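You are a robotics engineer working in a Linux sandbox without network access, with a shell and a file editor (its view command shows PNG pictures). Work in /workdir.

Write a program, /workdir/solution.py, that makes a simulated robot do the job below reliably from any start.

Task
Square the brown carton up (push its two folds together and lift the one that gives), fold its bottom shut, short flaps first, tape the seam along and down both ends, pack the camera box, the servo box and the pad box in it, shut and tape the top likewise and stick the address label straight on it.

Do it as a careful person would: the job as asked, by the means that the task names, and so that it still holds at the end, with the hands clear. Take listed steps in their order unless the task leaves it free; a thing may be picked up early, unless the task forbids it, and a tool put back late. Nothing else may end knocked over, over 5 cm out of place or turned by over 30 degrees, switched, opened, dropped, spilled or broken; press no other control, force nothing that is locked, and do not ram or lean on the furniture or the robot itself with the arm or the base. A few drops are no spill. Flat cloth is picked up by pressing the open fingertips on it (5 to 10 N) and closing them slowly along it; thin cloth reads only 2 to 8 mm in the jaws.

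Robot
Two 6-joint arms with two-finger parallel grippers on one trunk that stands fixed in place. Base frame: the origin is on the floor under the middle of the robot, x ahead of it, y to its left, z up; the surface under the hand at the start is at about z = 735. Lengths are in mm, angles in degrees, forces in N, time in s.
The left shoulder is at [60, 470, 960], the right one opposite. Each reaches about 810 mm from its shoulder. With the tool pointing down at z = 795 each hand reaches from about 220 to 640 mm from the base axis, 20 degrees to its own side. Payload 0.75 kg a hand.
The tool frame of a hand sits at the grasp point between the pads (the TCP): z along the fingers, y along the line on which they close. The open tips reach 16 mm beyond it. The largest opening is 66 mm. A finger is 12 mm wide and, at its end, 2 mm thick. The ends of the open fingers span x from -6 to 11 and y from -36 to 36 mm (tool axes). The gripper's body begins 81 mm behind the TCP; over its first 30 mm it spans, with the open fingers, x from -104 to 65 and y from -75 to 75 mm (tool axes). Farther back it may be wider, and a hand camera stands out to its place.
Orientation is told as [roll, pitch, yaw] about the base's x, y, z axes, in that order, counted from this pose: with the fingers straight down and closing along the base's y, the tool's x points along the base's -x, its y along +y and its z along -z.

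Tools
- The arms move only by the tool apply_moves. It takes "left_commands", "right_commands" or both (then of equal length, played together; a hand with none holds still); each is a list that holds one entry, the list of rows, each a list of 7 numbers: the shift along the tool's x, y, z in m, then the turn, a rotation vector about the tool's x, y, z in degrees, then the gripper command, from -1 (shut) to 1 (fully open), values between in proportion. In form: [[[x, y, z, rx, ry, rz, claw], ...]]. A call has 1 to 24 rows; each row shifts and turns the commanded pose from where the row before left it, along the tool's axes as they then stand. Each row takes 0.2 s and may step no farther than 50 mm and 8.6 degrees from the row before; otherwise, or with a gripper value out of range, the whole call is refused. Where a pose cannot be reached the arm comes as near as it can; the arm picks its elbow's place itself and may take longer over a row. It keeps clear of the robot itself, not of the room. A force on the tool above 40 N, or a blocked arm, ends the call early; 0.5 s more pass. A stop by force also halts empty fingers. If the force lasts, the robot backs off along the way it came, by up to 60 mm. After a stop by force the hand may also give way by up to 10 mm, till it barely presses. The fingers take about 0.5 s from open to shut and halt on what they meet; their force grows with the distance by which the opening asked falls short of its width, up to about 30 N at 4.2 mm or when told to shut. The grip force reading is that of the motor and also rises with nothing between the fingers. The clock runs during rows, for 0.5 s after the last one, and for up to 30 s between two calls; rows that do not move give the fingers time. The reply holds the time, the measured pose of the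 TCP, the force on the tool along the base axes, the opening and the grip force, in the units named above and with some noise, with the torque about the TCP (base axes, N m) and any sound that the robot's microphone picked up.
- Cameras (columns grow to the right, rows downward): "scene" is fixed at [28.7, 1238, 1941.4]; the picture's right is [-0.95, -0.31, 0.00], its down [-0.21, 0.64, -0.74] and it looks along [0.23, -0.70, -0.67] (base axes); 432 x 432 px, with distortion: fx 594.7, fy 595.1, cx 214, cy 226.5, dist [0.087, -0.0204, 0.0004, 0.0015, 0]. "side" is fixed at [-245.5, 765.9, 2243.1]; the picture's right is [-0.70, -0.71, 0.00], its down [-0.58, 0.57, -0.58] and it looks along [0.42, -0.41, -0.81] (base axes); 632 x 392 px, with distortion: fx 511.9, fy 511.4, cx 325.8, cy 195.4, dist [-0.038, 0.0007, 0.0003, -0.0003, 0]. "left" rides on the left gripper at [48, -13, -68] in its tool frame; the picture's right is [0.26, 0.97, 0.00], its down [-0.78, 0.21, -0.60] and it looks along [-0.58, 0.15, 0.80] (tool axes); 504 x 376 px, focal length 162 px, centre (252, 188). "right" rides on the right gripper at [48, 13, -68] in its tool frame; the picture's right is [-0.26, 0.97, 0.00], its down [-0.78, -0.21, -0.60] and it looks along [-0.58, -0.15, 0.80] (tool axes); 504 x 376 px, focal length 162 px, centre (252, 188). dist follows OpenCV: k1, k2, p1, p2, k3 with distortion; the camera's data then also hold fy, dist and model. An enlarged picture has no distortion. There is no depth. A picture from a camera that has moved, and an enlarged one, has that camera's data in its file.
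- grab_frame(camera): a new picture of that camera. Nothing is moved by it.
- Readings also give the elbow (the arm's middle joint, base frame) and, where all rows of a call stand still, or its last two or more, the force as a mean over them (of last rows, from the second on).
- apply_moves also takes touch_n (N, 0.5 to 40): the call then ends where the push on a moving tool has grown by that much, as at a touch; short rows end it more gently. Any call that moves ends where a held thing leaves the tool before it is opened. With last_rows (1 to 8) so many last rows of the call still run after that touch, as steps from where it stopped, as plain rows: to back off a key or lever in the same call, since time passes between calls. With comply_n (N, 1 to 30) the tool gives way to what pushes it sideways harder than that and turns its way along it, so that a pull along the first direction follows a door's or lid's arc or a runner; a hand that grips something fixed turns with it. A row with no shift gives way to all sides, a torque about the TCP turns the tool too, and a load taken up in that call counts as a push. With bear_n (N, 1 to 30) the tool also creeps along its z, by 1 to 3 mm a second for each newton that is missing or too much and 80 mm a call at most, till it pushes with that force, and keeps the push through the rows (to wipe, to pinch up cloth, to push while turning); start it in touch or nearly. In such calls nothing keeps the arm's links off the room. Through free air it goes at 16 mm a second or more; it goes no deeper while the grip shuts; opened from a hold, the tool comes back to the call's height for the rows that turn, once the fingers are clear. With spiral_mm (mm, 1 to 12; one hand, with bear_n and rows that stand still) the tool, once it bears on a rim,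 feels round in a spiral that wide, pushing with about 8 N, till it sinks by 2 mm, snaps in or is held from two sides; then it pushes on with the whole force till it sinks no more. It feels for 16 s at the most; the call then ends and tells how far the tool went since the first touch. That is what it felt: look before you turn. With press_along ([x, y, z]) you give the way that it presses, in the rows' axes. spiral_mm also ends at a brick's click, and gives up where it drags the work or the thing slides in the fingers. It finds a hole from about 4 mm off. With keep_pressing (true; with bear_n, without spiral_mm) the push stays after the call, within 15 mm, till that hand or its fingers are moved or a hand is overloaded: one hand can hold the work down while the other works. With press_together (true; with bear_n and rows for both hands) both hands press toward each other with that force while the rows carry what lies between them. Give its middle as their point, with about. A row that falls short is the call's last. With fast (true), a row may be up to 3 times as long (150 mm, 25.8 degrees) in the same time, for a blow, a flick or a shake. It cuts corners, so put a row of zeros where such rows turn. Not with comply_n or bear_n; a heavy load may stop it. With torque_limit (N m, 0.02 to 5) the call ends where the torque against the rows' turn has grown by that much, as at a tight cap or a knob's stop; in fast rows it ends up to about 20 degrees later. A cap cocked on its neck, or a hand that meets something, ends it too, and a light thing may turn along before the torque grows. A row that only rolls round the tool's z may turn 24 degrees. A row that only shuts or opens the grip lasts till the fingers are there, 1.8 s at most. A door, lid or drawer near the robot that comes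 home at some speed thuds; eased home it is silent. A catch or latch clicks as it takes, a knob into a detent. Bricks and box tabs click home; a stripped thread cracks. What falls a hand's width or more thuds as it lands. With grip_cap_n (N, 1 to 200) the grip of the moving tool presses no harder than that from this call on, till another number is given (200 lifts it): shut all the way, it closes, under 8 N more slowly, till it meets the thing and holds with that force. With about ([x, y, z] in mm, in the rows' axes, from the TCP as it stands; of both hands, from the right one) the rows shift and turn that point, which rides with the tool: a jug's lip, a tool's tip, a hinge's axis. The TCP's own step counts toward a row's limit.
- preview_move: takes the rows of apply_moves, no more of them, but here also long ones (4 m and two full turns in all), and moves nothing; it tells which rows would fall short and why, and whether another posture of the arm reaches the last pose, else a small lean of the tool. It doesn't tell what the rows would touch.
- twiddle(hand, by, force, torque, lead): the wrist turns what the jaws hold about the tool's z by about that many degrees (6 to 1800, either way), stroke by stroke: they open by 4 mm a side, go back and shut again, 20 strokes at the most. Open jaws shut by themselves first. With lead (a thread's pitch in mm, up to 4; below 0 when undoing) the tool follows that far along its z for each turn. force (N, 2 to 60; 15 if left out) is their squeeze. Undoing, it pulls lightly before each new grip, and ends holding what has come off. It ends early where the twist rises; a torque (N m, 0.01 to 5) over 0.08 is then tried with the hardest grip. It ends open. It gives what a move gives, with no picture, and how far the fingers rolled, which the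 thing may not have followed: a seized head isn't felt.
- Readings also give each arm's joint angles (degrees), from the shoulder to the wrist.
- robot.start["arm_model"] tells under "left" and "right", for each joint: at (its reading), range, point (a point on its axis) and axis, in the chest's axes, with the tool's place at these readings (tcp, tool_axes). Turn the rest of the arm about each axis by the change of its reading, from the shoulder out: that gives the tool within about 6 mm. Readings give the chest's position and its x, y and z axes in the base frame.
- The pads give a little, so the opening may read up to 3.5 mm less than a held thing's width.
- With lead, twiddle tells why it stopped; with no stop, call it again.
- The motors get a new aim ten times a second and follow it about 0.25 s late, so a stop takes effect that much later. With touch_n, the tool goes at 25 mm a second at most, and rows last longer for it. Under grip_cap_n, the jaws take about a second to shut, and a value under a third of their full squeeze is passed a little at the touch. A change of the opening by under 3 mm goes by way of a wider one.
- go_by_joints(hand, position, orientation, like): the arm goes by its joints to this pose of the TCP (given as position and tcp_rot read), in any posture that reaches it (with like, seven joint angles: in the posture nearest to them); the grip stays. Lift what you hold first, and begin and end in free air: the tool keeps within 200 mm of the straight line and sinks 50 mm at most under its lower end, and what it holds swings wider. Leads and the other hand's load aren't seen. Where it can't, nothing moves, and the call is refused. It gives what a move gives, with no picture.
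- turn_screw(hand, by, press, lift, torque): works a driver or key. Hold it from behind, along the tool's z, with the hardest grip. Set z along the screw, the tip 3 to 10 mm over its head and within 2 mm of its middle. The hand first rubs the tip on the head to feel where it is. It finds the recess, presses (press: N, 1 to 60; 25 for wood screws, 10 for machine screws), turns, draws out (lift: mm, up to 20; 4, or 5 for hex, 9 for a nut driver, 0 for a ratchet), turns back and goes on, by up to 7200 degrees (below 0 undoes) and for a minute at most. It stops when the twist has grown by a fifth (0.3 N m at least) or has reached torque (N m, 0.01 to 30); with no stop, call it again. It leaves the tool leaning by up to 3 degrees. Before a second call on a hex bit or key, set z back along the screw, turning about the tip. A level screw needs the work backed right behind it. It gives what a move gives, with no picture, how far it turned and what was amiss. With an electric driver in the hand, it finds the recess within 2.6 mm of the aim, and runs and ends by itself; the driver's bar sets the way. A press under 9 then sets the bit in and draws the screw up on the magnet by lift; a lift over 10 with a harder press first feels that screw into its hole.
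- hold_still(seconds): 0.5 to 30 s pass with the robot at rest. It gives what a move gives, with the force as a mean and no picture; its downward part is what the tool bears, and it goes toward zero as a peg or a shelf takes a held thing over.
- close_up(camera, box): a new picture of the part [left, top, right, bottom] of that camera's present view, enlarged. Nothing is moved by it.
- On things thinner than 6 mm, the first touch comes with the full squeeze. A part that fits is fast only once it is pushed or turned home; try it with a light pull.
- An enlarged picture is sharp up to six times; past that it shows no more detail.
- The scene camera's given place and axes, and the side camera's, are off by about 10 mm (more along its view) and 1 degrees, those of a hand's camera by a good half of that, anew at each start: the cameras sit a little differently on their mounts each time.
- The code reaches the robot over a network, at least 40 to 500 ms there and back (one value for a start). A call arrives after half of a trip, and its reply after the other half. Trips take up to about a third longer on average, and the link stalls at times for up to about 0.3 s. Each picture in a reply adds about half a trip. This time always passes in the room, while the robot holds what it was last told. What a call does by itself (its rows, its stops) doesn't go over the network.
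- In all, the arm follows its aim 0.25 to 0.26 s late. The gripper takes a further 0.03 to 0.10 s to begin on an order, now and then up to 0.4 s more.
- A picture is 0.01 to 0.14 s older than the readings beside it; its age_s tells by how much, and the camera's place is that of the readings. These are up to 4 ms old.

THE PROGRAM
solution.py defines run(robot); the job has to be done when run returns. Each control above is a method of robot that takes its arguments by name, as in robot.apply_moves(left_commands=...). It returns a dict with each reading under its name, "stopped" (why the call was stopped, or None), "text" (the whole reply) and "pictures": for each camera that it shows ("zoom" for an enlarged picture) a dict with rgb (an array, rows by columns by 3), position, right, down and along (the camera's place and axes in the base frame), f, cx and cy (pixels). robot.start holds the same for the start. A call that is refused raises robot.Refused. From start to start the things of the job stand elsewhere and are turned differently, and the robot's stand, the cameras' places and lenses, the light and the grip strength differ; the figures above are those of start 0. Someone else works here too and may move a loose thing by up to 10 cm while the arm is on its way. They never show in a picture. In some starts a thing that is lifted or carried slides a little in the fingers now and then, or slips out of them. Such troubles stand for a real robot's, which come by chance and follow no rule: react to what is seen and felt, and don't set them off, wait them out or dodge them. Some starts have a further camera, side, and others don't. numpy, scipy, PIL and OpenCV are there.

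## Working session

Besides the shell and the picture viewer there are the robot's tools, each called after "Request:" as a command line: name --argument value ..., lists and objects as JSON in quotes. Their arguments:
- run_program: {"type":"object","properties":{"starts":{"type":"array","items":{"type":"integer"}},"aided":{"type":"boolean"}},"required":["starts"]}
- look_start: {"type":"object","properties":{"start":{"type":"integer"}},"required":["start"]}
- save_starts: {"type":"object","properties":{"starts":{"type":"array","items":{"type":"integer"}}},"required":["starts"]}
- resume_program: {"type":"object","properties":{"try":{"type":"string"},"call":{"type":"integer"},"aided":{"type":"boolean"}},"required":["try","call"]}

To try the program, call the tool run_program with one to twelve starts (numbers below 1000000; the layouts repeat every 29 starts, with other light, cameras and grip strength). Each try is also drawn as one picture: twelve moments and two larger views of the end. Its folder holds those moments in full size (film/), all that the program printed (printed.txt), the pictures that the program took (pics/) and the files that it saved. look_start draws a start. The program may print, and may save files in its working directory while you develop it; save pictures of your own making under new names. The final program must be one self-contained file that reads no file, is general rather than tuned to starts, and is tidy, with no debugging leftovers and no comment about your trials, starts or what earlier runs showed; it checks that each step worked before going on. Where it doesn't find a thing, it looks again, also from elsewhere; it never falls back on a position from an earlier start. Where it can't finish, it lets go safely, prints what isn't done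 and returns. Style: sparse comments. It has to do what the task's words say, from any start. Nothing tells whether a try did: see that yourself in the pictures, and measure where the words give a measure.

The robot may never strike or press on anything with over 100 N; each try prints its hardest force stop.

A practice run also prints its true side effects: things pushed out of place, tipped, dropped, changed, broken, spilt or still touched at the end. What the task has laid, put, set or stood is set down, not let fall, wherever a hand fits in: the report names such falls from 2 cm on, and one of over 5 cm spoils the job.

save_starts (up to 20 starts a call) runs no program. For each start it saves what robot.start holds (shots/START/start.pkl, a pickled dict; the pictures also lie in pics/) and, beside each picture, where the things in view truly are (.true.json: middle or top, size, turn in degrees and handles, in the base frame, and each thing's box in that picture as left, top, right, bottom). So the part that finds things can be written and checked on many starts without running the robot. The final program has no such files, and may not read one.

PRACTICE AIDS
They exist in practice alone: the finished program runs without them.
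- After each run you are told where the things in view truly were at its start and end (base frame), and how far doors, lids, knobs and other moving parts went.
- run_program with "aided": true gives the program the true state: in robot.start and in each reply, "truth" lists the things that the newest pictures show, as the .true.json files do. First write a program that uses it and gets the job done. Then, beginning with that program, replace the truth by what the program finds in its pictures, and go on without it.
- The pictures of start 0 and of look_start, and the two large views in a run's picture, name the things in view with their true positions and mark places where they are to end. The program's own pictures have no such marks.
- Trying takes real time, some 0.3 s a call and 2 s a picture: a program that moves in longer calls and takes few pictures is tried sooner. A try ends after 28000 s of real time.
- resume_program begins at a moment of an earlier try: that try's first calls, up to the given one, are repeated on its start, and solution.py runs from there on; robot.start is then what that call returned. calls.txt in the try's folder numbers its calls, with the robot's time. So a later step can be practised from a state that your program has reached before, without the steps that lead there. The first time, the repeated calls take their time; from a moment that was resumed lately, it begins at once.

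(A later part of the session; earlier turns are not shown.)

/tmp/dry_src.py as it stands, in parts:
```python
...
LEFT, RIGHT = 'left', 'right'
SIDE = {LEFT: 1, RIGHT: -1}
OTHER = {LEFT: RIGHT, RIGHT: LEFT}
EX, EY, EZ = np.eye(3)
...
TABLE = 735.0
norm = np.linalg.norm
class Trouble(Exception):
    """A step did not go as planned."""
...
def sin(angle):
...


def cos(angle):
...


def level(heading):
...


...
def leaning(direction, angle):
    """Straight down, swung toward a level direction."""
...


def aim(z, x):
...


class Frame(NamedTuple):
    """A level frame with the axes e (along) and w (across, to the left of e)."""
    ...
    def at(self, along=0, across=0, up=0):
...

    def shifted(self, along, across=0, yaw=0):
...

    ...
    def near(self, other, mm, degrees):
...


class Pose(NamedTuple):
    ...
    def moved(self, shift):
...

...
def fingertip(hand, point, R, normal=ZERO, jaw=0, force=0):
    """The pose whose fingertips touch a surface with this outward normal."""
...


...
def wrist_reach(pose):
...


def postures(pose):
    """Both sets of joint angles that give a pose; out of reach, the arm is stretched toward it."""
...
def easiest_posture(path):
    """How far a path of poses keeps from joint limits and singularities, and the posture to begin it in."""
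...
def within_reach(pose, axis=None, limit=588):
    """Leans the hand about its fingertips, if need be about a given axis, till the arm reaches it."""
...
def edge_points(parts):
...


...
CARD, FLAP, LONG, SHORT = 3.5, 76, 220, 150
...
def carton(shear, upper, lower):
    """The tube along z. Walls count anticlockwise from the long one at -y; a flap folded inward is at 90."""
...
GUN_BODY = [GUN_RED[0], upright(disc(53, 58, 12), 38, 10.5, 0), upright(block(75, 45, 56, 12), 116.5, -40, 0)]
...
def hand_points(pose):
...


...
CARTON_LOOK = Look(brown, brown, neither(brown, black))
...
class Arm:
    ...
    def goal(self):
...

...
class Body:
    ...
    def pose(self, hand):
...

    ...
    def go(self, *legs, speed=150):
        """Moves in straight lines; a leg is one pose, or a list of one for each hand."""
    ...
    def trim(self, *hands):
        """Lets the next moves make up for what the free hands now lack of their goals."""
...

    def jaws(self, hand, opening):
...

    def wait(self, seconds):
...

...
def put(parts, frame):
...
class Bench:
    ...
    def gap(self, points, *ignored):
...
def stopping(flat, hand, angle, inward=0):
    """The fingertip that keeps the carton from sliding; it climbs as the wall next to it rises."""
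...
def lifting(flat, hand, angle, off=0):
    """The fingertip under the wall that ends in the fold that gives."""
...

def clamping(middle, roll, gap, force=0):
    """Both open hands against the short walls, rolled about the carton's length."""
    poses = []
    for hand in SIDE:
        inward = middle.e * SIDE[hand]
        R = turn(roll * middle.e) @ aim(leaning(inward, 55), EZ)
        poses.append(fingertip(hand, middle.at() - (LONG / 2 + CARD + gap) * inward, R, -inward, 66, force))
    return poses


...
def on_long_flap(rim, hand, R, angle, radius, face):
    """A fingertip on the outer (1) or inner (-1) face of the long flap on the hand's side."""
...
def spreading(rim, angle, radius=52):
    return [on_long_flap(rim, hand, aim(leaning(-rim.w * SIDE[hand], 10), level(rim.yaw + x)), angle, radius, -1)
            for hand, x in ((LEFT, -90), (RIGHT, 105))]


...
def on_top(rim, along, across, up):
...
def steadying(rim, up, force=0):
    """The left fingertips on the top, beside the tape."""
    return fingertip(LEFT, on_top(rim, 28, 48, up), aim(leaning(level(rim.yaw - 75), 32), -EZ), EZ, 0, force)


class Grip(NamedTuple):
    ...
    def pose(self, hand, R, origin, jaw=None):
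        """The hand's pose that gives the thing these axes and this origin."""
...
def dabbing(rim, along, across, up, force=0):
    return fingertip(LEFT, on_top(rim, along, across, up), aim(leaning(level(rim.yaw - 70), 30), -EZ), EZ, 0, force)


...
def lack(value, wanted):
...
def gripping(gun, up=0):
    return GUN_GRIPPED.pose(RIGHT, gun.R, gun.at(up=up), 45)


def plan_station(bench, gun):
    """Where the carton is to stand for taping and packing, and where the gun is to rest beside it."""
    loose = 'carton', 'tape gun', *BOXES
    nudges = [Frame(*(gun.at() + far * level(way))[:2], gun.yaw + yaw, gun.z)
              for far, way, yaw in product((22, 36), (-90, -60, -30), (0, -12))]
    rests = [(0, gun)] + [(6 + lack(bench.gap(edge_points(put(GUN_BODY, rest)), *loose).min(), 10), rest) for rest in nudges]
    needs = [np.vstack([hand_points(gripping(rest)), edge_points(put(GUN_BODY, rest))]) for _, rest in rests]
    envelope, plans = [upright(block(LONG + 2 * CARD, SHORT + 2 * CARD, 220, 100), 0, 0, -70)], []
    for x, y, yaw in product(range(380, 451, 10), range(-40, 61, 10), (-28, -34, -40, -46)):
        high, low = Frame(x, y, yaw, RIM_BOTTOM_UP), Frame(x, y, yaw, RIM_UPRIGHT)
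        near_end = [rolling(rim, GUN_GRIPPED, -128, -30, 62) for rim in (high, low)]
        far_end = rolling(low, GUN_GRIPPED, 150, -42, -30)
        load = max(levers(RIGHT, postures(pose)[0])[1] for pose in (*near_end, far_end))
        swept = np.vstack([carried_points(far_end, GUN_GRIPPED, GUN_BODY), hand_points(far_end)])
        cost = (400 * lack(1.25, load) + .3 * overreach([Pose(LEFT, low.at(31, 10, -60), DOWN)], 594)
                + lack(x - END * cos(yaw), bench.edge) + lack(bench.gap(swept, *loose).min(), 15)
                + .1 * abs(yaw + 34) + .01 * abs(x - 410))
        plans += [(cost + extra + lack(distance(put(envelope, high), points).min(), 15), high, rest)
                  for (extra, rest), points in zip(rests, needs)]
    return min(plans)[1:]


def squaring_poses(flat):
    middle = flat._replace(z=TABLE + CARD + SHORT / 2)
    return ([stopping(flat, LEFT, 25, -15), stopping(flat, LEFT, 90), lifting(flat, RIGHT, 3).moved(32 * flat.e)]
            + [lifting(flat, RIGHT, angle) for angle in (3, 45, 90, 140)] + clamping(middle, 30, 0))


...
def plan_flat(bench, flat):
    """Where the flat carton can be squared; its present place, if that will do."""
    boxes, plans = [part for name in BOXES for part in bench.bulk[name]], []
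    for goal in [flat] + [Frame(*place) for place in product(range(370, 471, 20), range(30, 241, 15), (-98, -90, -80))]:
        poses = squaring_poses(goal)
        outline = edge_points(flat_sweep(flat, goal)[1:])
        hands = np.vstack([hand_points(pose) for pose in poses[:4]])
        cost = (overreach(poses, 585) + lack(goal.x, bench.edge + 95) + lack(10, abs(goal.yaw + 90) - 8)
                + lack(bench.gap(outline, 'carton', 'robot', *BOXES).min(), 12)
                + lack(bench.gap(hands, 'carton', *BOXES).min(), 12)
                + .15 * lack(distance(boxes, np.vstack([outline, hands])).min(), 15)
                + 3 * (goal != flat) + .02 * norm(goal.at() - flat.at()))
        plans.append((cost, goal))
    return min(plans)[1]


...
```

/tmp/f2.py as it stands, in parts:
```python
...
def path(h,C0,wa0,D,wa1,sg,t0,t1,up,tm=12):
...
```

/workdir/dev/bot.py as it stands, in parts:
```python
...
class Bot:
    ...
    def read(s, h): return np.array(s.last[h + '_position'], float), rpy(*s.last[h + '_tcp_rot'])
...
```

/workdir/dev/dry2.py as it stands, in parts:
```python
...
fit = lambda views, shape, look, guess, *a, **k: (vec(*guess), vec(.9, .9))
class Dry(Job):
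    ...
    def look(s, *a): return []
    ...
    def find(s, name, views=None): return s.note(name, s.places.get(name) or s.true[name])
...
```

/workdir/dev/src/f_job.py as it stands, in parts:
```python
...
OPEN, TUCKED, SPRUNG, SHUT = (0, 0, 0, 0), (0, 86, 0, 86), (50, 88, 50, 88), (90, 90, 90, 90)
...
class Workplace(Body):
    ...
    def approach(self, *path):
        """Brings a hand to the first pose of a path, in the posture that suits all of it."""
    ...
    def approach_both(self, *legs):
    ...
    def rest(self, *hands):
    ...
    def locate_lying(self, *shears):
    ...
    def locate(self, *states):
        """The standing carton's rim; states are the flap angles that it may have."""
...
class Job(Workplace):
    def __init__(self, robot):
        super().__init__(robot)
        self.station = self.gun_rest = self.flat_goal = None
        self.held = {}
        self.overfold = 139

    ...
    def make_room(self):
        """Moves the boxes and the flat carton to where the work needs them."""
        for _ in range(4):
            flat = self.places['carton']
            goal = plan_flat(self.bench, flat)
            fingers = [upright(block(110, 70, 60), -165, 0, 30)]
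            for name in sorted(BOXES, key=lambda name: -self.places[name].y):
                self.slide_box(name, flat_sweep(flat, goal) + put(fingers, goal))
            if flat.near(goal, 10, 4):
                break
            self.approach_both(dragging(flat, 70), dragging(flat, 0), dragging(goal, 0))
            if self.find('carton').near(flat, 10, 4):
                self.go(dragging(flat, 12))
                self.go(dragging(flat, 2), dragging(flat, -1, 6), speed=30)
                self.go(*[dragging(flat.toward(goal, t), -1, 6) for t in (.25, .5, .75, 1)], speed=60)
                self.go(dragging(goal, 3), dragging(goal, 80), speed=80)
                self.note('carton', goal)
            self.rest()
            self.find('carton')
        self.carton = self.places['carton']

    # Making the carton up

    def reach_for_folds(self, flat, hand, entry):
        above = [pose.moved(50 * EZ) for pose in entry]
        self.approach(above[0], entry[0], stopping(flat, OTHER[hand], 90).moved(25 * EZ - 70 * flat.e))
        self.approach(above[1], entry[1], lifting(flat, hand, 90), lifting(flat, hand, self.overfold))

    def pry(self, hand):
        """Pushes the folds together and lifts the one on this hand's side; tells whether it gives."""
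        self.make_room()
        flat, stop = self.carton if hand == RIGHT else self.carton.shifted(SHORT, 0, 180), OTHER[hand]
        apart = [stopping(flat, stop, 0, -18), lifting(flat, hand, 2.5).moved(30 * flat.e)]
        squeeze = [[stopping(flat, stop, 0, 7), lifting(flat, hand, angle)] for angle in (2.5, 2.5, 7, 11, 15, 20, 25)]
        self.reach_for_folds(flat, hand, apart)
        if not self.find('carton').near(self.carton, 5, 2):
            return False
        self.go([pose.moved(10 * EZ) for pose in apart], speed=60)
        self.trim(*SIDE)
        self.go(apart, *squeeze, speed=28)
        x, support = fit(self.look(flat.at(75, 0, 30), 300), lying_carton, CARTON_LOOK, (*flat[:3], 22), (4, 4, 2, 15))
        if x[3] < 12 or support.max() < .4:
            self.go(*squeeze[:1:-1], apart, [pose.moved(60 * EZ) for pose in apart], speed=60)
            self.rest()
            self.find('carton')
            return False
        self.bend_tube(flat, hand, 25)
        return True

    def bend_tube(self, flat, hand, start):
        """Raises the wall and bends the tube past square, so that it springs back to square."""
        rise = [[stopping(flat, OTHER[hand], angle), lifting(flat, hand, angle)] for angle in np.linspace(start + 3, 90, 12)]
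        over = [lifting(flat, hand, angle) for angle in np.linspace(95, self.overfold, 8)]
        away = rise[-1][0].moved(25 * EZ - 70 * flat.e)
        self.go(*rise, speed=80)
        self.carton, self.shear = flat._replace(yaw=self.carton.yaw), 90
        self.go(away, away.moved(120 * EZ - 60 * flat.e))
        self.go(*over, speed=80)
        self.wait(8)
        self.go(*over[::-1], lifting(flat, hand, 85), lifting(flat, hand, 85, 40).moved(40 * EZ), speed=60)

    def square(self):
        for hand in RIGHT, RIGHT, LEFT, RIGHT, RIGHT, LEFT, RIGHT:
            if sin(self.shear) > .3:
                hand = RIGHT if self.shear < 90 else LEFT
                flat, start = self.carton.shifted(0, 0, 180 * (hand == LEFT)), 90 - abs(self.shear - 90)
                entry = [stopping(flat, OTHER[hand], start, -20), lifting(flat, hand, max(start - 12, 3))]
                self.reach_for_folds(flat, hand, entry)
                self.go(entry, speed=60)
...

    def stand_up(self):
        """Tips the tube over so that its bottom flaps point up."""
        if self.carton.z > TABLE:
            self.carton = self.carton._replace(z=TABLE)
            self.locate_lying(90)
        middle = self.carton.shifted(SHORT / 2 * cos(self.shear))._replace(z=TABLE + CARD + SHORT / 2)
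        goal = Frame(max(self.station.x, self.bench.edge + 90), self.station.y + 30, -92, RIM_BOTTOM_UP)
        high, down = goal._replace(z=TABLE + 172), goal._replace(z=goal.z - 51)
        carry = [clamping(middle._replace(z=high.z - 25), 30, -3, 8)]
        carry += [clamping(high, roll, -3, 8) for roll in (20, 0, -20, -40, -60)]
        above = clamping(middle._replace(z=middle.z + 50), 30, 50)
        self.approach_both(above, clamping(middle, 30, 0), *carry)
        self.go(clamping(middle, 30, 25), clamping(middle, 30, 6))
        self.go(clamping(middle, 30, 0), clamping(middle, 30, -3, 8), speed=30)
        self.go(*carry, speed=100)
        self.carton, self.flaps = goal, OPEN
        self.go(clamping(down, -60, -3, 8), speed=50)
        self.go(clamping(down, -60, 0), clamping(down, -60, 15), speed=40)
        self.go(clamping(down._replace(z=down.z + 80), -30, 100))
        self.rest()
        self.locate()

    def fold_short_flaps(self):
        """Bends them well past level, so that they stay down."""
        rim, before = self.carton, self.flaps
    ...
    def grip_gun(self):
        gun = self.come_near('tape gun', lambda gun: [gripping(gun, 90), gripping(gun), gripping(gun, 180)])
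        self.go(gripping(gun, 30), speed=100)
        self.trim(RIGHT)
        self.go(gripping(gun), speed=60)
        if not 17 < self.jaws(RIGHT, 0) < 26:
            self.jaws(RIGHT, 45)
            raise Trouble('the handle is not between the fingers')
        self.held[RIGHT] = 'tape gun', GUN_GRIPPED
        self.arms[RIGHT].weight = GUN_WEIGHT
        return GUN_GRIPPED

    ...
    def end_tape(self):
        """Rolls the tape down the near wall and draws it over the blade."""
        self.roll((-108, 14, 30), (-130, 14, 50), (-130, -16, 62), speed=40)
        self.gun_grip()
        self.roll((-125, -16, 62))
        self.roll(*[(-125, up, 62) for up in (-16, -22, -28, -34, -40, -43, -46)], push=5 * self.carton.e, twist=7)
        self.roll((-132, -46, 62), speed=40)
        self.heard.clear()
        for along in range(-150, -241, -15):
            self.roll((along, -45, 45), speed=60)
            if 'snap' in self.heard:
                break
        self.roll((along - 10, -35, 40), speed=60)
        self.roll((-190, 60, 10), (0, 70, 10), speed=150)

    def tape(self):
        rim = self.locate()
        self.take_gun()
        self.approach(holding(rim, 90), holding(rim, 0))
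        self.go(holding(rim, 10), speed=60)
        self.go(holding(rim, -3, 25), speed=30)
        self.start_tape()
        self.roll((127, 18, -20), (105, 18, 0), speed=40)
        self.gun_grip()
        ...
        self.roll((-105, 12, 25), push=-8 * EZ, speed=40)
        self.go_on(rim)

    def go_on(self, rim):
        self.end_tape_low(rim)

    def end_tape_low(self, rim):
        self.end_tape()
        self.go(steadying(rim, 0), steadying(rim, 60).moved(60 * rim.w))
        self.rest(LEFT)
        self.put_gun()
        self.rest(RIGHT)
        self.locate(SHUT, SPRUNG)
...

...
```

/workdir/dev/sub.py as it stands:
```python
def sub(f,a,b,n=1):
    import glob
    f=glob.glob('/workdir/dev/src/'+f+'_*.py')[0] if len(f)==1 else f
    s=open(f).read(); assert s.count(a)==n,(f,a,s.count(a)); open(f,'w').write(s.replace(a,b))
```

```bash
cd /workdir; python3 - <<'E'
import sys,re; sys.path.insert(0,'dev')
from sub import sub
sub('d','''    return fingertip(LEFT, on_top(rim, 28, 48, up), aim(leaning(level(rim.yaw - 75), 32), -EZ), EZ, 0, force)''',
'''    return dabbing(rim, 28, 48, up, force)''')
sub('d','''    return fingertip(LEFT, on_top(rim, along, across, up), aim(leaning(level(rim.yaw - 70), 30), -EZ), EZ, 0, force)''',
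'''    point = on_top(rim, along, across, up)
    R = within_reach(fingertip(LEFT, point, aim(leaning(level(rim.yaw - 60), 34), -EZ)), limit=580).R
    return fingertip(LEFT, point, R, EZ, 0, force)''')
sub('d','''    return [on_long_flap(rim, hand, aim(leaning(-rim.w * SIDE[hand], 10), level(rim.yaw + x)), angle, radius, -1)
            for hand, x in ((LEFT, -90), (RIGHT, 105))]''','''    axes = {hand: aim(leaning(-rim.w * SIDE[hand], 10), level(rim.yaw + x)) for hand, x in ((LEFT, -90), (RIGHT, 105))}
    return [within_reach(on_long_flap(rim, hand, R, angle, radius, -1)) for hand, R in axes.items()]''')
sub('f','''        self.roll((along - 10, -35, 40), speed=60)
        self.roll((-190, 60, 10), (0, 70, 10), speed=150)
''','''        self.roll((along - 10, -35, 40), speed=60)
''')
sub('f','''        self.go_on(rim)

    def go_on(self, rim):
        self.end_tape_low(rim)

    def end_tape_low(self, rim):
        self.end_tape()
        self.go(steadying(rim, 0), steadying(rim, 60).moved(60 * rim.w))
        self.rest(LEFT)
''','''        self.end_tape()
        self.go(steadying(rim, 0), steadying(rim, 60).moved(60 * rim.w))
        self.rest(LEFT)
        self.roll((-190, 60, 10), (0, 70, 10), speed=150)
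''')
s=open('dev/src/f_job.py').read()
a=s.index("        high, down = goal._replace(z=TABLE + 172)"); b=s.index("        self.rest()\n        self.locate()\n\n    def fold_short")
s=s[:a]+'''        high, down = goal._replace(z=TABLE + 172), goal._replace(z=goal.z - 51)

        def way(roll):
            lifted = [clamping(middle._replace(z=high.z - 25), roll, -3, 8)]
            return ([clamping(middle._replace(z=middle.z + 50), roll, 50), clamping(middle, roll, 25)]
                    + lifted + [clamping(high, roll - turned, -3, 8) for turned in (10, 30, 50, 70, 90)])

        roll = max((30, 20, 10), key=lambda roll: min(25, *(easiest_posture(path)[0] for path in zip(*way(roll)))))
        self.approach_both(*way(roll))
        self.go(clamping(middle, roll, 25), clamping(middle, roll, 6))
        self.go(clamping(middle, roll, 0), clamping(middle, roll, -3, 8), speed=30)
        self.go(*way(roll)[2:], speed=100)
        self.carton, self.flaps, roll = goal, OPEN, roll - 90
        self.go(clamping(down, roll, -3, 8), speed=50)
        self.go(clamping(down, roll, 0), clamping(down, roll, 15), speed=40)
        self.go(clamping(down._replace(z=down.z + 80), -30, 100))
'''+s[b:]
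open('dev/src/f_job.py','w').write(s)
sub('e','''    rests = [(0, gun)] + [(6 + lack(bench.gap(edge_points(put(GUN_BODY, rest)), *loose).min(), 10), rest) for rest in nudges]
    needs = [np.vstack([hand_points(gripping(rest)), edge_points(put(GUN_BODY, rest))]) for _, rest in rests]
''','''    needs = [np.vstack([hand_points(gripping(rest)), edge_points(put(GUN_BODY, rest))]) for rest in (gun, *nudges)]
    rests = [(0, gun)] + [(6 + 3 * lack(bench.gap(points, *loose).min(), 8), rest) for rest, points in zip(nudges, needs[1:])]
''')
sub('e','gun.at(up=up), 45)','gun.at(up=up), 40)')
sub('f','self.jaws(RIGHT, 45)','self.jaws(RIGHT, 40)',2)
sub('e','product((22, 36), (-90, -60, -30), (0, -12))','product((15, 25, 36), (-90, -60, -30), (0, -12))')
E
(python3 dev/dry2.py 1 4 8 > /tmp/d1 2>&1 & python3 dev/dry2.py 9 10 0 > /tmp/d2 2>&1; wait); cat /tmp/d1 /tmp/d2 | cut -c1-600; dev/b.sh 20 0 065 3
```

```text
## 1 edge 212 station (380, 0, -34) 60s | 1 tape->(542,-149) | 2 pad->(546,416) | 4 TROUBLE the right hand cannot reach [368.  37. 894.] ['stand_up:1417', 'go:689']
## 4 edge 335 station (420, -30, -40) 542s | 1 tape->(556,-208) | 2 carton->(430,210) camera->(609,468) servo->(474,484)
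## 8 edge 335 station (420, -40, -40) 534s | 2 carton->(450,165) camera->(614,330) servo->(507,418) pad->(610,432) | 4 stand_up/r/go/tape gun=-1
## 9 edge 335 station (390, 0, -34) 546s | 1 tape->(541,-164) | 2 carton->(430,180) camera->(539,417) pad->(600,483)
## 10 edge 235 station (380, 0, -34) 549s | 1 tape->(444,-201) | 2 carton->(370,210) servo->(316,473) pad->(502,390) | 4 stand_up/r/go/tape gun=2
## 0 edge 235 station (380, 0, -34) 524s | 2 carton->(370,120) camera->(596,395)
resume at call 119
built '/workdir/runs/065_start0/ck_03.pkl'
```

Request:
resume_program --try "065_start0" --call 119 --aided true

```text
start 0: the program ran to its end; ended at 203 s after 34 calls; force stops 0; side effects: none; picture: runs/068_start0/film.png
truly, at the start (base frame, mm): brown carton middle [361.0, 96.0, 737.0], turned -94.0 degrees; camera box middle [613.0, 236.0, 752.0], turned 89.0 degrees; brown carton inside top [317.0, 99.0, 813.0], turned -94.0 degrees; servo box middle [523.0, 282.0, 755.0], turned -104.0 degrees; pad box middle [439.0, 391.0, 751.0], turned 6.0 degrees; address label middle [498.0, -450.0, 810.0], turned -100.0 degrees; ball of twine middle [435.0, 520.0, 770.0], turned -90.0 degrees; brown carton back bottom flap middle [261.0, -47.0, 746.0], turned to 0.0 degrees (shut 90.0, open 0.0); brown carton back wall middle [350.0, -54.0, 746.0], turned to 178.0 degrees (shut 90.0, open 0.0); brown carton left wall middle [364.0, 131.0, 743.0], turned to 2.0 degrees (shut 90.0, open 0.0); brown carton left top flap middle [449.0, 124.0, 743.0], turned to 0.0 degrees (shut 90.0, open 0.0); brown carton back top flap middle [438.0, -61.0, 746.0], turned to 0.0 degrees (shut 90.0, open 0.0); brown carton front bottom flap middle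 [273.0, 103.0, 737.0], turned to 0.0 degrees (shut 90.0, open 0.0); brown carton left bottom flap middle [279.0, 137.0, 743.0], turned to 0.0 degrees (shut 90.0, open 0.0); brown carton front top flap middle [450.0, 89.0, 737.0], turned to 0.0 degrees (shut 90.0, open 0.0); red tape gun middle [433.0, -275.0, 764.0], turned -5.0 degrees
truly, at the end (base frame, mm): brown carton middle [408.0, 248.0, 737.0], turned -113.0 degrees; camera box middle [606.0, 319.0, 752.0], turned 91.0 degrees; brown carton inside top [367.0, 265.0, 813.0], turned -113.0 degrees; servo box middle [548.0, 349.0, 755.0], turned -115.0 degrees; pad box middle [441.0, 392.0, 751.0], turned 5.0 degrees; address label middle [498.0, -450.0, 810.0], turned -100.0 degrees; brown carton back bottom flap middle [283.0, 179.0, 841.0], turned to 0.1 degrees (shut 90.0, open 0.0); brown carton left bottom flap middle [351.0, 331.0, 790.0], turned to 0.0 degrees (shut 90.0, open 0.0); brown carton back wall middle [364.0, 145.0, 841.0], turned to 138.2 degrees (shut 90.0, open 0.0); brown carton left wall middle [429.0, 299.0, 790.0], turned to 41.8 degrees (shut 90.0, open 0.0); brown carton front bottom flap middle [326.0, 282.0, 737.0], turned to 0.0 degrees (shut 90.0, open 0.0); brown carton back top flap middle [446.0, 110.0, 841.0], turned to 0.1 degrees (shut 90.0, open 0.0); red tape gun middle [433.0, -275.0, 764.0], turned -5.0 degrees; brown carton left top flap middle [507.0, 265.0, 789.0], turned to 1.5 degrees (shut 90.0, open 0.0); brown carton right bottom flap middle [265.0, 126.0, 787.0], turned to 0.0 degrees (shut 90.0, open 0.0); brown carton right wall middle [343.0, 93.0, 787.0], turned to 41.8 degrees (shut 90.0, open 0.0)
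truly, parts that move: brown carton back bottom flap turns from 90 (shut) to 0 (open) degrees: 0 at the start, 0 to 0.1 on the way, 0.1 at the end; brown carton back wall turns from 90 (shut) to 0 (open) degrees: 178 at the start, 85.4 to 178 on the way, 138.2 at the end; brown carton left wall turns from 90 (shut) to 0 (open) degrees: 2 at the start, 2 to 94.6 on the way, 41.8 at the end; brown carton left top flap turns from 90 (shut) to 0 (open) degrees: 0 at the start, 0 to 2.2 on the way, 1.5 at the end; brown carton back top flap turns from 90 (shut) to 0 (open) degrees: 0 at the start, 0 to 0.1 on the way, 0.1 at the end; brown carton front bottom flap turns from 90 (shut) to 0 (open) degrees: 0 at the start, 0 to 0.1 on the way, 0 at the end; brown carton left bottom flap turns from 90 (shut) to 0 (open) degrees: 0 at the start, 0 to 0 on the way, 0 at the end; brown carton front top flap turns from 90 (shut) to 0 (open) degrees: 0 at the start, 0 to 0.1 on the way, 0 at the end
```

```bash
cd /workdir; dev/L 068
```

```text
## 068_start0/log.txt
===== 3 square the carton, call 119, 142s, cpu 1
   plan_flat  (369 133 -97.0)
   plan_box pad box (441 395 7.1)
   plan_box camera box (604 322 96.2)
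   plan_box servo box (526 286 77.8)
   find carton (368 134 -97.0) TRUE [368.0, 131.0, 737.0] -98.0 tilt 0 lW=2
   TROUBLE in locate_lying the carton is not as it should be
   TROUBLE the carton is not as it should be ['square:1392', 'g:1771', 'locate_lying:1189']
===== FAILED square the carton
```

```bash
cd /workdir; python3 - <<'E'
import sys,re; sys.path.insert(0,'dev')
from sub import sub
s=open('dev/src/f_job.py').read()
a=s.index('    def reach_for_folds('); b=s.index('    def stand_up(')
s=s[:a]+'''    def pry(self, hand):
        """Pushes the folds together and, if the one on this hand's side gives, lifts it."""
        self.make_room()
        flat, stop = self.carton if hand == RIGHT else self.carton.shifted(SHORT, 0, 180), OTHER[hand]
        apart = [stopping(flat, stop, 0, -18), lifting(flat, hand, 2.5).moved(30 * flat.e)]
        above = [pose.moved(55 * EZ) for pose in apart]
        squeeze = [[stopping(flat, stop, 0, 7), lifting(flat, hand, angle)] for angle in (2.5, 2.5, 7, 11, 15, 20, 25)]
        rise = [[stopping(flat, stop, angle), lifting(flat, hand, angle)] for angle in range(30, 96, 5)]
        self.approach_both(above, apart, rise[-1])
        if not self.find('carton').near(self.carton, 5, 2):
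            return
        self.go([pose.moved(10 * EZ) for pose in apart], speed=60)
        self.trim(*SIDE)
        self.go(apart, *squeeze, speed=28)
        x, support = fit(self.look(flat.at(75, 0, 30), 300), lying_carton, CARTON_LOOK, (*flat[:3], 22), (4, 4, 2, 15))
        if x[3] < 12 or support.max() < .4:
            self.go(*squeeze[:1:-1], apart, above, speed=60)
            self.rest()
            self.find('carton')
            return
        self.go(*rise, speed=80)
        self.carton = flat._replace(yaw=self.carton.yaw)
        self.wait(4)
        self.go(*rise[:3:-1], [stopping(flat, stop, 50, -20), lifting(flat, hand, 35)], speed=80)
        self.go([above[0], lifting(flat, hand, 35).moved(50 * flat.e)])
        self.rest()
        self.locate_lying(90 + 45 * SIDE[hand], 90 + 65 * SIDE[hand], 90 + 88 * SIDE[hand])

    def bend_past_square(self):
        """Bends the open tube so far that it springs back to square."""
        hand = RIGHT if self.shear < 90 else LEFT
        flat, stop, start = self.carton.shifted(0, 0, 180 * (hand == LEFT)), OTHER[hand], 90 - abs(self.shear - 90)
        apart = [stopping(flat, stop, start, -20), straddling(flat, hand, start, off=45)]
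        rise = [[stopping(flat, stop, angle), straddling(flat, hand, angle, force)]
                for angle, force in zip(np.linspace(start, 92, 10), np.linspace(0, 12, 10))]
        over = [straddling(flat, hand, *at) for at in np.linspace((97, 12), (self.overfold, 5), 8)]
        away = rise[-1][0].moved(25 * EZ - 70 * flat.e)
        self.approach(apart[0].moved(50 * EZ), apart[0], rise[-1][0], away)
        self.approach(apart[1].moved(20 * EZ), apart[1], over[-1])
        self.go(apart, speed=80)
        self.go(*rise, speed=60)
        self.go(away, away.moved(120 * EZ - 60 * flat.e))
        self.go(*over, speed=60)
        self.wait(8)
        self.go(*[straddling(flat, hand, *at) for at in np.linspace((self.overfold, 0, 0), (85, 0, 15), 8)], speed=60)
        self.go(straddling(flat, hand, 85, off=70))
        self.rest()
        self.locate_lying(90, 70, 110, self.shear)
        self.overfold = np.clip(self.overfold + (self.shear - 90) * SIDE[hand], 120, 150)

    def square(self):
        for hand in RIGHT, RIGHT, RIGHT, LEFT, RIGHT, LEFT, RIGHT:
            if sin(self.shear) < .4:
                self.pry(hand)
            else:
                self.bend_past_square()
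            if abs(self.shear - 90) < 5:
                return
        raise Trouble('the carton does not stay square')

'''+s[b:]
s=s.replace('self.overfold = 139','self.overfold = 134')
open('dev/src/f_job.py','w').write(s)
sub('d','''def clamping(''','''def straddling(flat, hand, angle, force=0, off=0):
    """The fingertips on either side of the tube's upper corner, pressing down along its wall."""
    radial, outward = (flat.e * cos(a) + EZ * sin(a) for a in (angle, angle / 2))
    off += (CARD - 12 * cos(angle / 2)) / sin(angle / 2)
    point = flat.at(LONG / 2, 0, CARD) + SHORT * radial + off * outward
    return fingertip(hand, point, aim(-outward, flat.w * SIDE[hand]), jaw=24)._replace(push=-force * radial)


def clamping(''')
sub('e','''            + [lifting(flat, RIGHT, angle) for angle in (3, 45, 90, 140)] + clamping(middle, 30, 0))''',
'''            + [lifting(flat, RIGHT, angle) for angle in (3, 90)] + [straddling(flat, RIGHT, 135)] + clamping(middle, 30, 0))''')
sub('e','lack(10, abs(goal.yaw + 90) - 8)','2 * lack(14, abs(goal.yaw + 86))')
E
cat > /tmp/r.py <<'E'
import sys; sys.argv=sys.argv[:1]
exec(open('/workdir/dev/dry2.py').read())
def show(p): 
    print(p.hand, p.p, 'reach %.0f'%norm(wrist_reach(p)), postures(p)[0], postures(p)[1][3:])
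for flat in Frame(412,195,-100), Frame(370,105,-98), Frame(450,165,-90), Frame(370,210,-74):
  for a in 30,45,90,135: show(straddling(flat,RIGHT,a))
  for a in 80,135: show(straddling(flat.shifted(0,0,180),LEFT,a))
  print()
E
python3 /tmp/r.py; python3 dev/dry2.py 1 2
```

```text
right [375. -27. 810.] reach 391 [ 42.  44. 111. 134.  56. -72.] [-46. -56. 108.]
right [378. -15. 843.] reach 397 [ 44.  36. 109. 126.  42. -60.] [-54. -42. 120.]
right [394.  80. 895.] reach 520 [53. 40. 73. 38. 31. 36.] [-142.  -31. -144.]
right [413. 185. 858.] reach 677 [60. 72. 11.  8. 76. 69.] [-172.  -76. -111.]
left [439. 334. 891.] reach 410 [ -2.  24. 106.  51.  73. -38.] [-129.  -73.  142.]
left [416. 204. 858.] reach 424 [ 27.  22. 102.  28.  52.   0.] [-152.  -52. -180.]

right [ 341. -118.  810.] reach 316 [ 32.  39. 128. 127.  67. -80.] [-53. -67. 100.]
right [ 343. -106.  843.] reach 317 [ 35.  29. 128. 122.  53. -69.] [-58. -53. 111.]
right [356. -11. 895.] reach 429 [ 49.  24. 101.  58.  27.  10.] [-122.  -27. -170.]
right [371.  95. 858.] reach 580 [58. 54. 45. 10. 61. 63.] [-170.  -61. -117.]
left [392. 245. 891.] reach 366 [ 12.  17. 117.  61.  61. -35.] [-119.  -61.  145.]
left [374. 114. 858.] reach 437 [41. 24. 99. 26. 47. 16.] [-154.  -47. -164.]

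right [452. -60. 810.] reach 459 [ 29.  51.  93. 105.  61. -54.] [-75. -61. 126.]
right [452. -48. 843.] reach 461 [ 31.  44.  92.  96.  53. -42.] [-84. -53. 138.]
right [452.  49. 895.] reach 550 [44. 46. 61. 44. 47. 21.] [-136.  -47. -159.]
right [452. 155. 858.] reach 680 [54. 72. 11. 13. 79. 54.] [-167.  -79. -126.]
left [452. 307. 891.] reach 397 [  1.  22. 109.  58.  64. -33.] [-122.  -64.  147.]
left [452. 175. 858.] reach 457 [29. 28. 93. 26. 50. 14.] [-154.  -50. -166.]

right [434.  -6. 810.] reach 520 [ 33.  59.  73.  90.  67. -40.] [-90. -67. 140.]
right [431.   6. 843.] reach 519 [ 35.  52.  74.  81.  62. -30.] [-99. -62. 150.]
right [404.  99. 895.] reach 583 [48. 56. 43. 43. 61. 18.] [-137.  -61. -162.]
right [375. 201. 858.] reach 691 [61. 72. 11. 16. 81. 44.] [-164.  -81. -136.]
left [333. 347. 891.] reach 240 [ -6.  -1. 145.  70.  53. -43.] [-110.  -53.  137.]
left [370. 220. 858.] reach 348 [ 31.  11. 121.  27.  34.  26.] [-153.  -34. -154.]

## 1 edge 212 station (380, 0, -34) 550s | 1 tape->(542,-149) | 2 carton->(370,105) | 3 pry/r/go/label=-0 | 4 stand_up/r/go/label=1
## 2 edge 235 station (380, 0, -34) 535s | 2 carton->(370,105)
```

```bash
cd /workdir; python3 - <<'E'
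import sys,re; sys.path.insert(0,'dev')
from sub import sub
s=open('dev/src/f_job.py').read()
a=s.index('        over = [straddling(flat, hand, *at) for at in np.linspace((97'); b=s.index('        self.rest()\n        self.locate_lying(90, 70')
s=s[:a]+'''        over = [shearing(flat, stop, angle, 0, force) for angle, force in np.linspace((92, 12), (self.overfold, 5), 9)]
        away = rise[-1][0].moved(25 * EZ - 60 * flat.e)
        self.approach(apart[0].moved(50 * EZ), apart[0], rise[-1][0], away, over[0], over[-1])
        self.approach(apart[1].moved(20 * EZ), apart[1], rise[-1][1])
        self.go(apart, speed=80)
        self.go(*rise, speed=60)
        self.go(away, away.moved(130 * EZ), shearing(flat, stop, 92, 35), shearing(flat, stop, 92, 10))
        self.go(shearing(flat, stop, 92, 1), over[0], speed=30)
        self.go(straddling(flat, hand, 92), straddling(flat, hand, 92, off=70), speed=80)
        self.go(*over, speed=60)
        self.wait(8)
        self.go(*[shearing(flat, stop, angle, up) for angle, up in np.linspace((self.overfold, 0), (100, 12), 7)], speed=50)
        self.go(shearing(flat, stop, 100, 70))
'''+s[b:]
open('dev/src/f_job.py','w').write(s)
sub('d','''def clamping(''','''def shearing(flat, hand, angle, up, force=0):
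    """The fingertips on the wall that lies on top."""
    point = flat.at(SHORT * cos(angle) - 70, 0, 2 * CARD + SHORT * sin(angle) + up)
    return fingertip(hand, point, aim(leaning(flat.e, 20), -flat.w * SIDE[hand]), EZ, 0, force)


def clamping(''')
sub('e','[straddling(flat, RIGHT, 135)]','[straddling(flat, RIGHT, 92)]')
E
python3 dev/dry2.py 1 4;  dev/b.sh 20 0 065 3
```

```text
## 1 edge 212 station (380, 0, -34) 567s | 1 tape->(542,-149) | 2 carton->(410,195) servo->(325,396) pad->(529,375) | 4 stand_up/r/go/label=1
## 4 edge 335 station (420, -30, -40) 573s | 1 tape->(556,-208) | 2 carton->(470,210) camera->(609,468) servo->(450,479) pad->(581,370)
resume at call 119
built '/workdir/runs/065_start0/ck_03.pkl'
```

Request:
resume_program --try "065_start0" --call 119 --aided true

```text
start 0: the program ran to its end; ended at 245 s after 52 calls; force stops 0; side effects: none; picture: runs/069_start0/film.png
truly, at the start (base frame, mm): brown carton middle [361.0, 96.0, 737.0], turned -94.0 degrees; camera box middle [613.0, 236.0, 752.0], turned 89.0 degrees; brown carton inside top [317.0, 99.0, 813.0], turned -94.0 degrees; servo box middle [523.0, 282.0, 755.0], turned -104.0 degrees; pad box middle [439.0, 391.0, 751.0], turned 6.0 degrees; address label middle [498.0, -450.0, 810.0], turned -100.0 degrees; ball of twine middle [435.0, 520.0, 770.0], turned -90.0 degrees; brown carton back bottom flap middle [261.0, -47.0, 746.0], turned to 0.0 degrees (shut 90.0, open 0.0); brown carton back wall middle [350.0, -54.0, 746.0], turned to 178.0 degrees (shut 90.0, open 0.0); brown carton left wall middle [364.0, 131.0, 743.0], turned to 2.0 degrees (shut 90.0, open 0.0); brown carton left top flap middle [449.0, 124.0, 743.0], turned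 to 0.0 degrees (shut 90.0, open 0.0); brown carton back top flap middle [438.0, -61.0, 746.0], turned to 0.0 degrees (shut 90.0, open 0.0); brown carton front bottom flap middle [273.0, 103.0, 737.0], turned to 0.0 degrees (shut 90.0, open 0.0); brown carton left bottom flap middle [279.0, 137.0, 743.0], turned to 0.0 degrees (shut 90.0, open 0.0); brown carton front top flap middle [450.0, 89.0, 737.0], turned to 0.0 degrees (shut 90.0, open 0.0); red tape gun middle [433.0, -275.0, 764.0], turned -5.0 degrees
truly, at the end (base frame, mm): brown carton middle [351.0, 99.0, 737.0], turned -113.0 degrees; camera box middle [603.0, 317.0, 752.0], turned 96.0 degrees; brown carton inside top [310.0, 116.0, 813.0], turned -113.0 degrees; servo box middle [524.0, 282.0, 755.0], turned -104.0 degrees; pad box middle [439.0, 391.0, 751.0], turned 6.0 degrees; address label middle [498.0, -450.0, 810.0], turned -100.0 degrees; brown carton left wall middle [380.0, 169.0, 805.0], turned to 61.4 degrees (shut 90.0, open 0.0); brown carton left top flap middle [458.0, 136.0, 805.0], turned to 1.3 degrees (shut 90.0, open 0.0); brown carton left bottom flap middle [302.0, 202.0, 805.0], turned to 0.0 degrees (shut 90.0, open 0.0); brown carton right wall middle [294.0, -37.0, 804.0], turned to 61.4 degrees (shut 90.0, open 0.0); brown carton right top flap middle [372.0, -70.0, 804.0], turned to 0.0 degrees (shut 90.0, open 0.0); brown carton right bottom flap middle [216.0, -3.0, 804.0], turned to 1.1 degrees (shut 90.0, open 0.0); brown carton back wall middle [323.0, 33.0, 872.0], turned to 118.6 degrees (shut 90.0, open 0.0); brown carton front top flap middle [433.0, 65.0, 738.0], turned to 1.1 degrees (shut 90.0, open 0.0); brown carton front bottom flap middle [269.0,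 134.0, 737.0], turned to 0.9 degrees (shut 90.0, open 0.0); brown carton back top flap middle [405.0, -1.0, 872.0], turned to 0.1 degrees (shut 90.0, open 0.0)
truly, parts that move: brown carton back bottom flap turns from 90 (shut) to 0 (open) degrees: 0 at the start, 0 to 0.2 on the way, 0.2 at the end; brown carton back wall turns from 90 (shut) to 0 (open) degrees: 178 at the start, 67.5 to 178 on the way, 118.6 at the end; brown carton left wall turns from 90 (shut) to 0 (open) degrees: 2 at the start, 2 to 112.5 on the way, 61.4 at the end; brown carton left top flap turns from 90 (shut) to 0 (open) degrees: 0 at the start, 0 to 1.6 on the way, 1.3 at the end; brown carton back top flap turns from 90 (shut) to 0 (open) degrees: 0 at the start, 0 to 0.1 on the way, 0.1 at the end; brown carton front bottom flap turns from 90 (shut) to 0 (open) degrees: 0 at the start, 0 to 1.3 on the way, 0.9 at the end; brown carton left bottom flap turns from 90 (shut) to 0 (open) degrees: 0 at the start, 0 to 0 on the way, 0 at the end; brown carton front top flap turns from 90 (shut) to 0 (open) degrees: 0 at the start, 0 to 1.2 on the way, 1.1 at the end
```

```bash
cd /workdir; dev/L 069
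```

```text
## 069_start0/log.txt
===== 3 square the carton, call 119, 142s, cpu 1
   plan_flat  (369 133 -97.0)
   plan_box pad box (441 395 7.1)
   plan_box camera box (604 322 96.2)
   plan_box servo box (526 286 77.8)
   find carton (368 134 -97.0) TRUE [368.0, 131.0, 737.0] -98.0 tilt 0 lW=2
   lying (372 142 -97.4) 31.7 TRUE [371.0, 138.0, 737.0] -98.0 tilt 0 lW=31
   lying (354 105 -112.5) 60.8 TRUE [351.0, 99.0, 737.0] -113.0 tilt 0 lW=61
   TROUBLE the right hand cannot reach [307. -15. 893.] ['square:1413', 'bend_past_square:1396', 'go:689']
===== FAILED square the carton
```

```bash
cd /workdir; dev/L 069 0 9 a | grep -v "^     fit" | sed -n 10,60p; cat runs/069*/calls.txt | head -3; ls runs/069*/film
```

```text
  . 123 152s g  r [ 334 -156  808] e[0.7 0.4 1.1] r0.2 F[-2 -2  1] o0.0   
   find carton (368 134 -97.0) TRUE [368.0, 131.0, 737.0] -98.0 tilt 0 lW=2
  . 127 155s a  l [388 266 761] e[-1.5 -1.  -0.8] r0.3 F[-3  1  1] o0.0 r [ 334 -156  763] e[-0.4  2.4 -0.4] r0.5 F[-2 -3  2] o0.0   
  . 128 160s a  l [385 241 751] e[5.9 7.  0.3] r1.0 F[-3 12  6] o0.0 r [ 338 -117  806] e[ 2.3 -9.5 -4.2] r1.3 F[ -3 -10  -2] o0.0   
  . 133 165s a  l [387 255 778] e[-0.3  1.2 -0.2] r0.1 F[2 0 1] o0.0 r [355  14 891] e[ 3.3 -0.3  7.5] r1.0 F[-3 -5  4] o0.0   
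  . 135 173s a  l [388 265 756] e[ 0.3 -0.7  1.6] r0.5 F[ 3 -1 -2] o0.0 r [ 340 -106  827] e[-0.3  0.2  0.1] r0.2 F[2 1 2] o0.0   
  . 136 174s a  l [388 266 806] e[ 2.3 -0.3  0.5] r0.3 F[ 0  1 -3] o0.0 r [ 334 -155  827] e[1.  2.5 2. ] r0.5 F[ 3  3 -2] o0.0   
  . 137 176s g  l [ 330  320 1040] e[-0.5  0.  -0.1] r0.4 F[ 5  0 -1] o0.0   
  . 138 178s a  l [ 330  320 1040] e[-1.5 -0.4  0.1] r0.6 F[ 4  0 -1] o66.1   
  . 139 180s g  r [ 330 -320 1040] e[-0.1 -0.1  0.3] r0.2 F[4 0 0] o0.0   
  . 140 181s a  r [ 330 -320 1040] e[-1.  -0.2  0.7] r0.3 F[ 4  1 -1] o65.8   
   lying (372 142 -97.4) 31.7 TRUE [371.0, 138.0, 737.0] -98.0 tilt 0 lW=31
  . 145 186s a  l [ 330  320 1040] e[-2.3  0.1 -0.1] r0.4 F[ 2  1 -1] o0.0   
  . 146 187s g  l [392 278 801] e[ 0.6 -0.4  0.6] r0.3 F[-3  2  1] o0.0   
  . 147 189s a  r [ 330 -320 1040] e[-1.9 -0.5  0.7] r0.3 F[ 2  1 -1] o23.6   
  . 148 191s g  r [ 340 -124  846] e[ 0.3 -0.2  0.7] r0.1 F[2 0 0] o23.6   
  . 149 193s a  l [392 278 751] e[ 0.6 -1.2  0.2] r0.6 F[-2  1  1] o0.0 r [ 340 -124  826] e[0.5 1.8 0.9] r0.4 F[-3 -1  4] o23.6   
  . 150 198s a  l [390 263 779] e[-0.4  1.5 -2.1] r0.4 F[2 2 1] o0.0 r [360  32 895] e[ 1.3 -1.5 -1.7] r0.3 F[-2 -5 13] o25.1   
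  . 151 202s a  l [385 222 918] e[-0.6 -2.2 -0.2] r0.2 F[1 0 1] o0.0   
  . 152 204s a  l [385 222 908] e[-1.1 -1.6 -1.5] r0.3 F[ 0  1 16] o0.0   
  . 153 207s a  r [354 -16 945] e[1.3 1.2 0.5] r0.3 F[ 3  5 -2] o23.9   
  . 154 211s a  l [399 329 856] e[-0.8  1.1 -3. ] r0.7 F[1 0 2] o0.0   
  . 156 223s a  l [388 243 917] e[ 1.3 -0.8  2.4] r0.3 F[-4  3 -2] o0.0   
  . 157 224s a  l [388 243 975] e[-1.7  0.   0.2] r0.2 F[ 0  0 -2] o0.0   
  . 158 226s g  l [ 330  320 1040] e[-0.4  0.2  0.4] r0.2 F[ 4 -1  1] o0.0   
  . 159 228s a  l [ 330  320 1040] e[-1.2 -0.4  0.5] r0.4 F[4 0 0] o66.2   
  . 160 230s g  r [ 330 -320 1040] e[0.2 0.3 0.4] r0.3 F[3 1 1] o23.9   
  . 161 231s a  r [ 330 -320 1040] e[-0.7  0.1  0.5] r0.3 F[3 1 1] o66.4   
   lying (354 105 -112.5) 60.8 TRUE [351.0, 99.0, 737.0] -113.0 tilt 0 lW=61
  . 166 236s a  l [ 330  320 1040] e[-2.6 -0.2  0.4] r0.5 F[4 0 1] o0.2   
  . 167 238s g  l [407 226 812] e[0.4 0.3 0.6] r0.3 F[-3  2  2] o0.2   
  . 168 239s a  r [ 330 -320 1040] e[-1.8 -0.1  0.3] r0.4 F[3 0 0] o23.8   
  . 169 241s g  r [ 375 -285  914] e[0.3 0.2 0.7] r0.2 F[1 0 3] o23.8   
  . 170 243s g  r [ 270 -103  913] e[0.8 0.1 0.1] r0.3 F[1 0 2] o23.8   
  . 171 245s a  l [407 226 762] e[ 0.2 -1.4  1.7] r0.3 F[-3  2  2] o0.2 r [ 270 -103  893] e[ 0.1 -0.4  1.3] r0.3 F[1 0 2] o23.8   
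   TROUBLE the right hand cannot reach [307. -15. 893.] ['square:1413', 'bend_past_square:1396', 'go:689']
===== FAILED square the carton
1 1.3 s go_by_joints
2 3.6 s go_by_joints
3 3.8 s grab_frame
00_142s.png
01_150s.png
02_160s.png
03_170s.png
04_180s.png
05_191s.png
06_191s.png
07_202s.png
08_220s.png
09_232s.png
10_245s.png
11_245s.png
```

View /workdir/runs/069_start0/film.png

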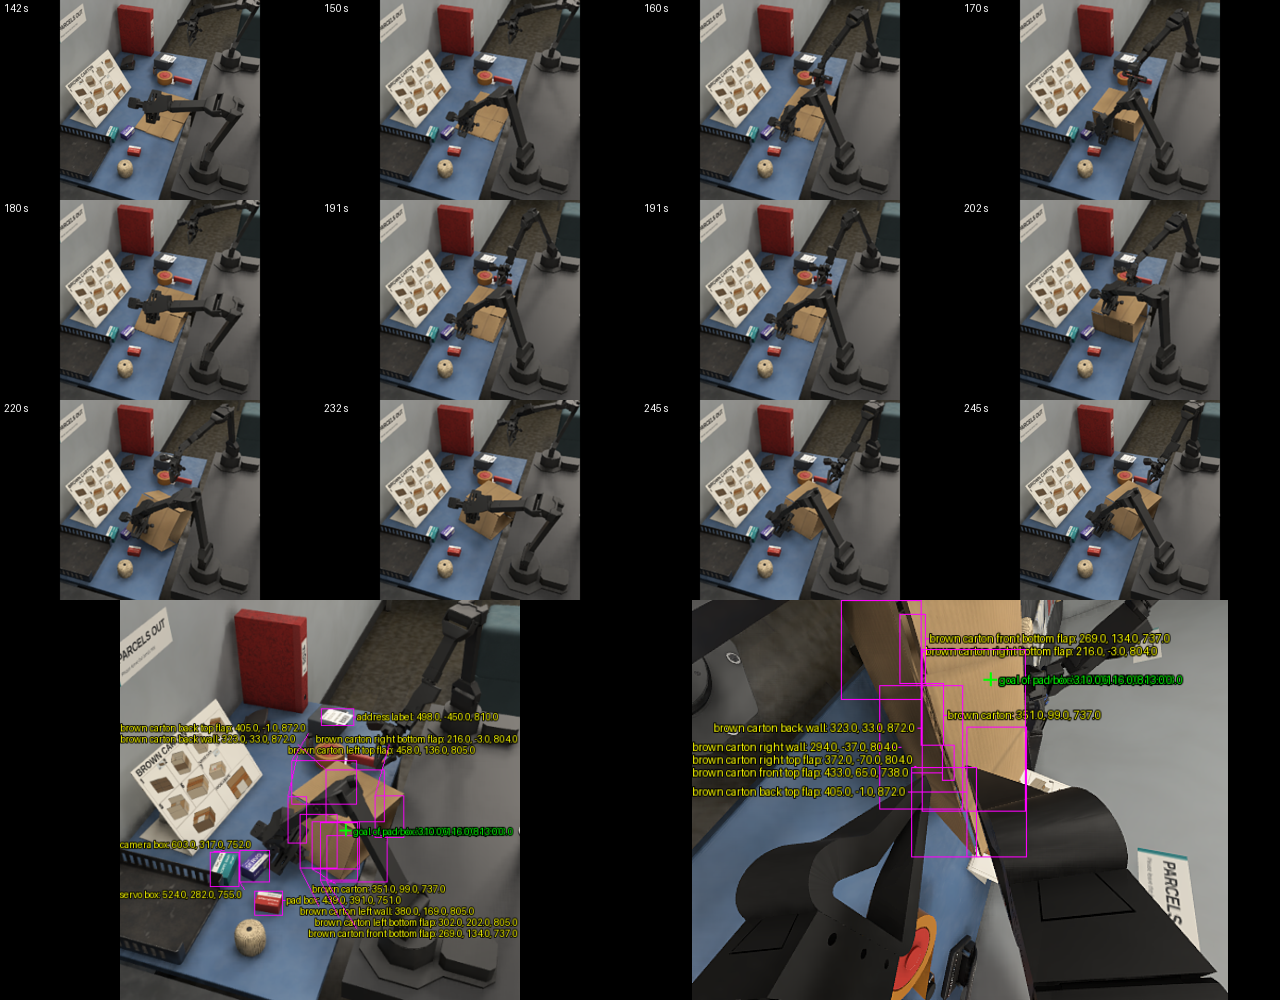

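```bash
cd /workdir; python3 - <<'E'
import sys,re; sys.path.insert(0,'dev')
from sub import sub
sub('d','''    """The fingertips on the wall that lies on top."""
    point = flat.at(SHORT * cos(angle) - 70, 0, 2 * CARD + SHORT * sin(angle) + up)
    return fingertip(hand, point, aim(leaning(flat.e, 20), -flat.w * SIDE[hand]), EZ, 0, force)''','''    """The fingertips on the wall that lies on top, where they do not tip the tube."""
    point = flat.at(SHORT * cos(angle) + 55, 0, 2 * CARD + SHORT * sin(angle) + up)
    return fingertip(hand, point, aim(leaning(flat.e, 30), -flat.w * SIDE[hand]), EZ, 0, force)''')
sub('d','''    return fingertip(hand, point, aim(-outward, flat.w * SIDE[hand]), jaw=24)._replace(push=-force * radial)''',
'''    back = flat.w * SIDE[hand]
    return fingertip(hand, point, aim(-outward - .35 * back, back), jaw=24)._replace(push=-force * radial)''')
sub('f','self.go(away, away.moved(130 * EZ), shearing(flat, stop, 92, 35), shearing(flat, stop, 92, 10))',
 'self.go(away, away.moved(150 * EZ), shearing(flat, stop, 92, 30), shearing(flat, stop, 92, 10))')
E
python3 dev/dry2.py 3;  dev/b.sh 20 0 065 3
```

```text
## 3 edge 285 station (380, 0, -34) 63s | 2 carton->(410,120) camera->(607,279) pad->(528,318) | 3 TROUBLE the right hand cannot reach [390.  -3. 894.] ['square:1414', 'bend_past_square:1397']
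resume at call 119
built '/workdir/runs/065_start0/ck_03.pkl'
```

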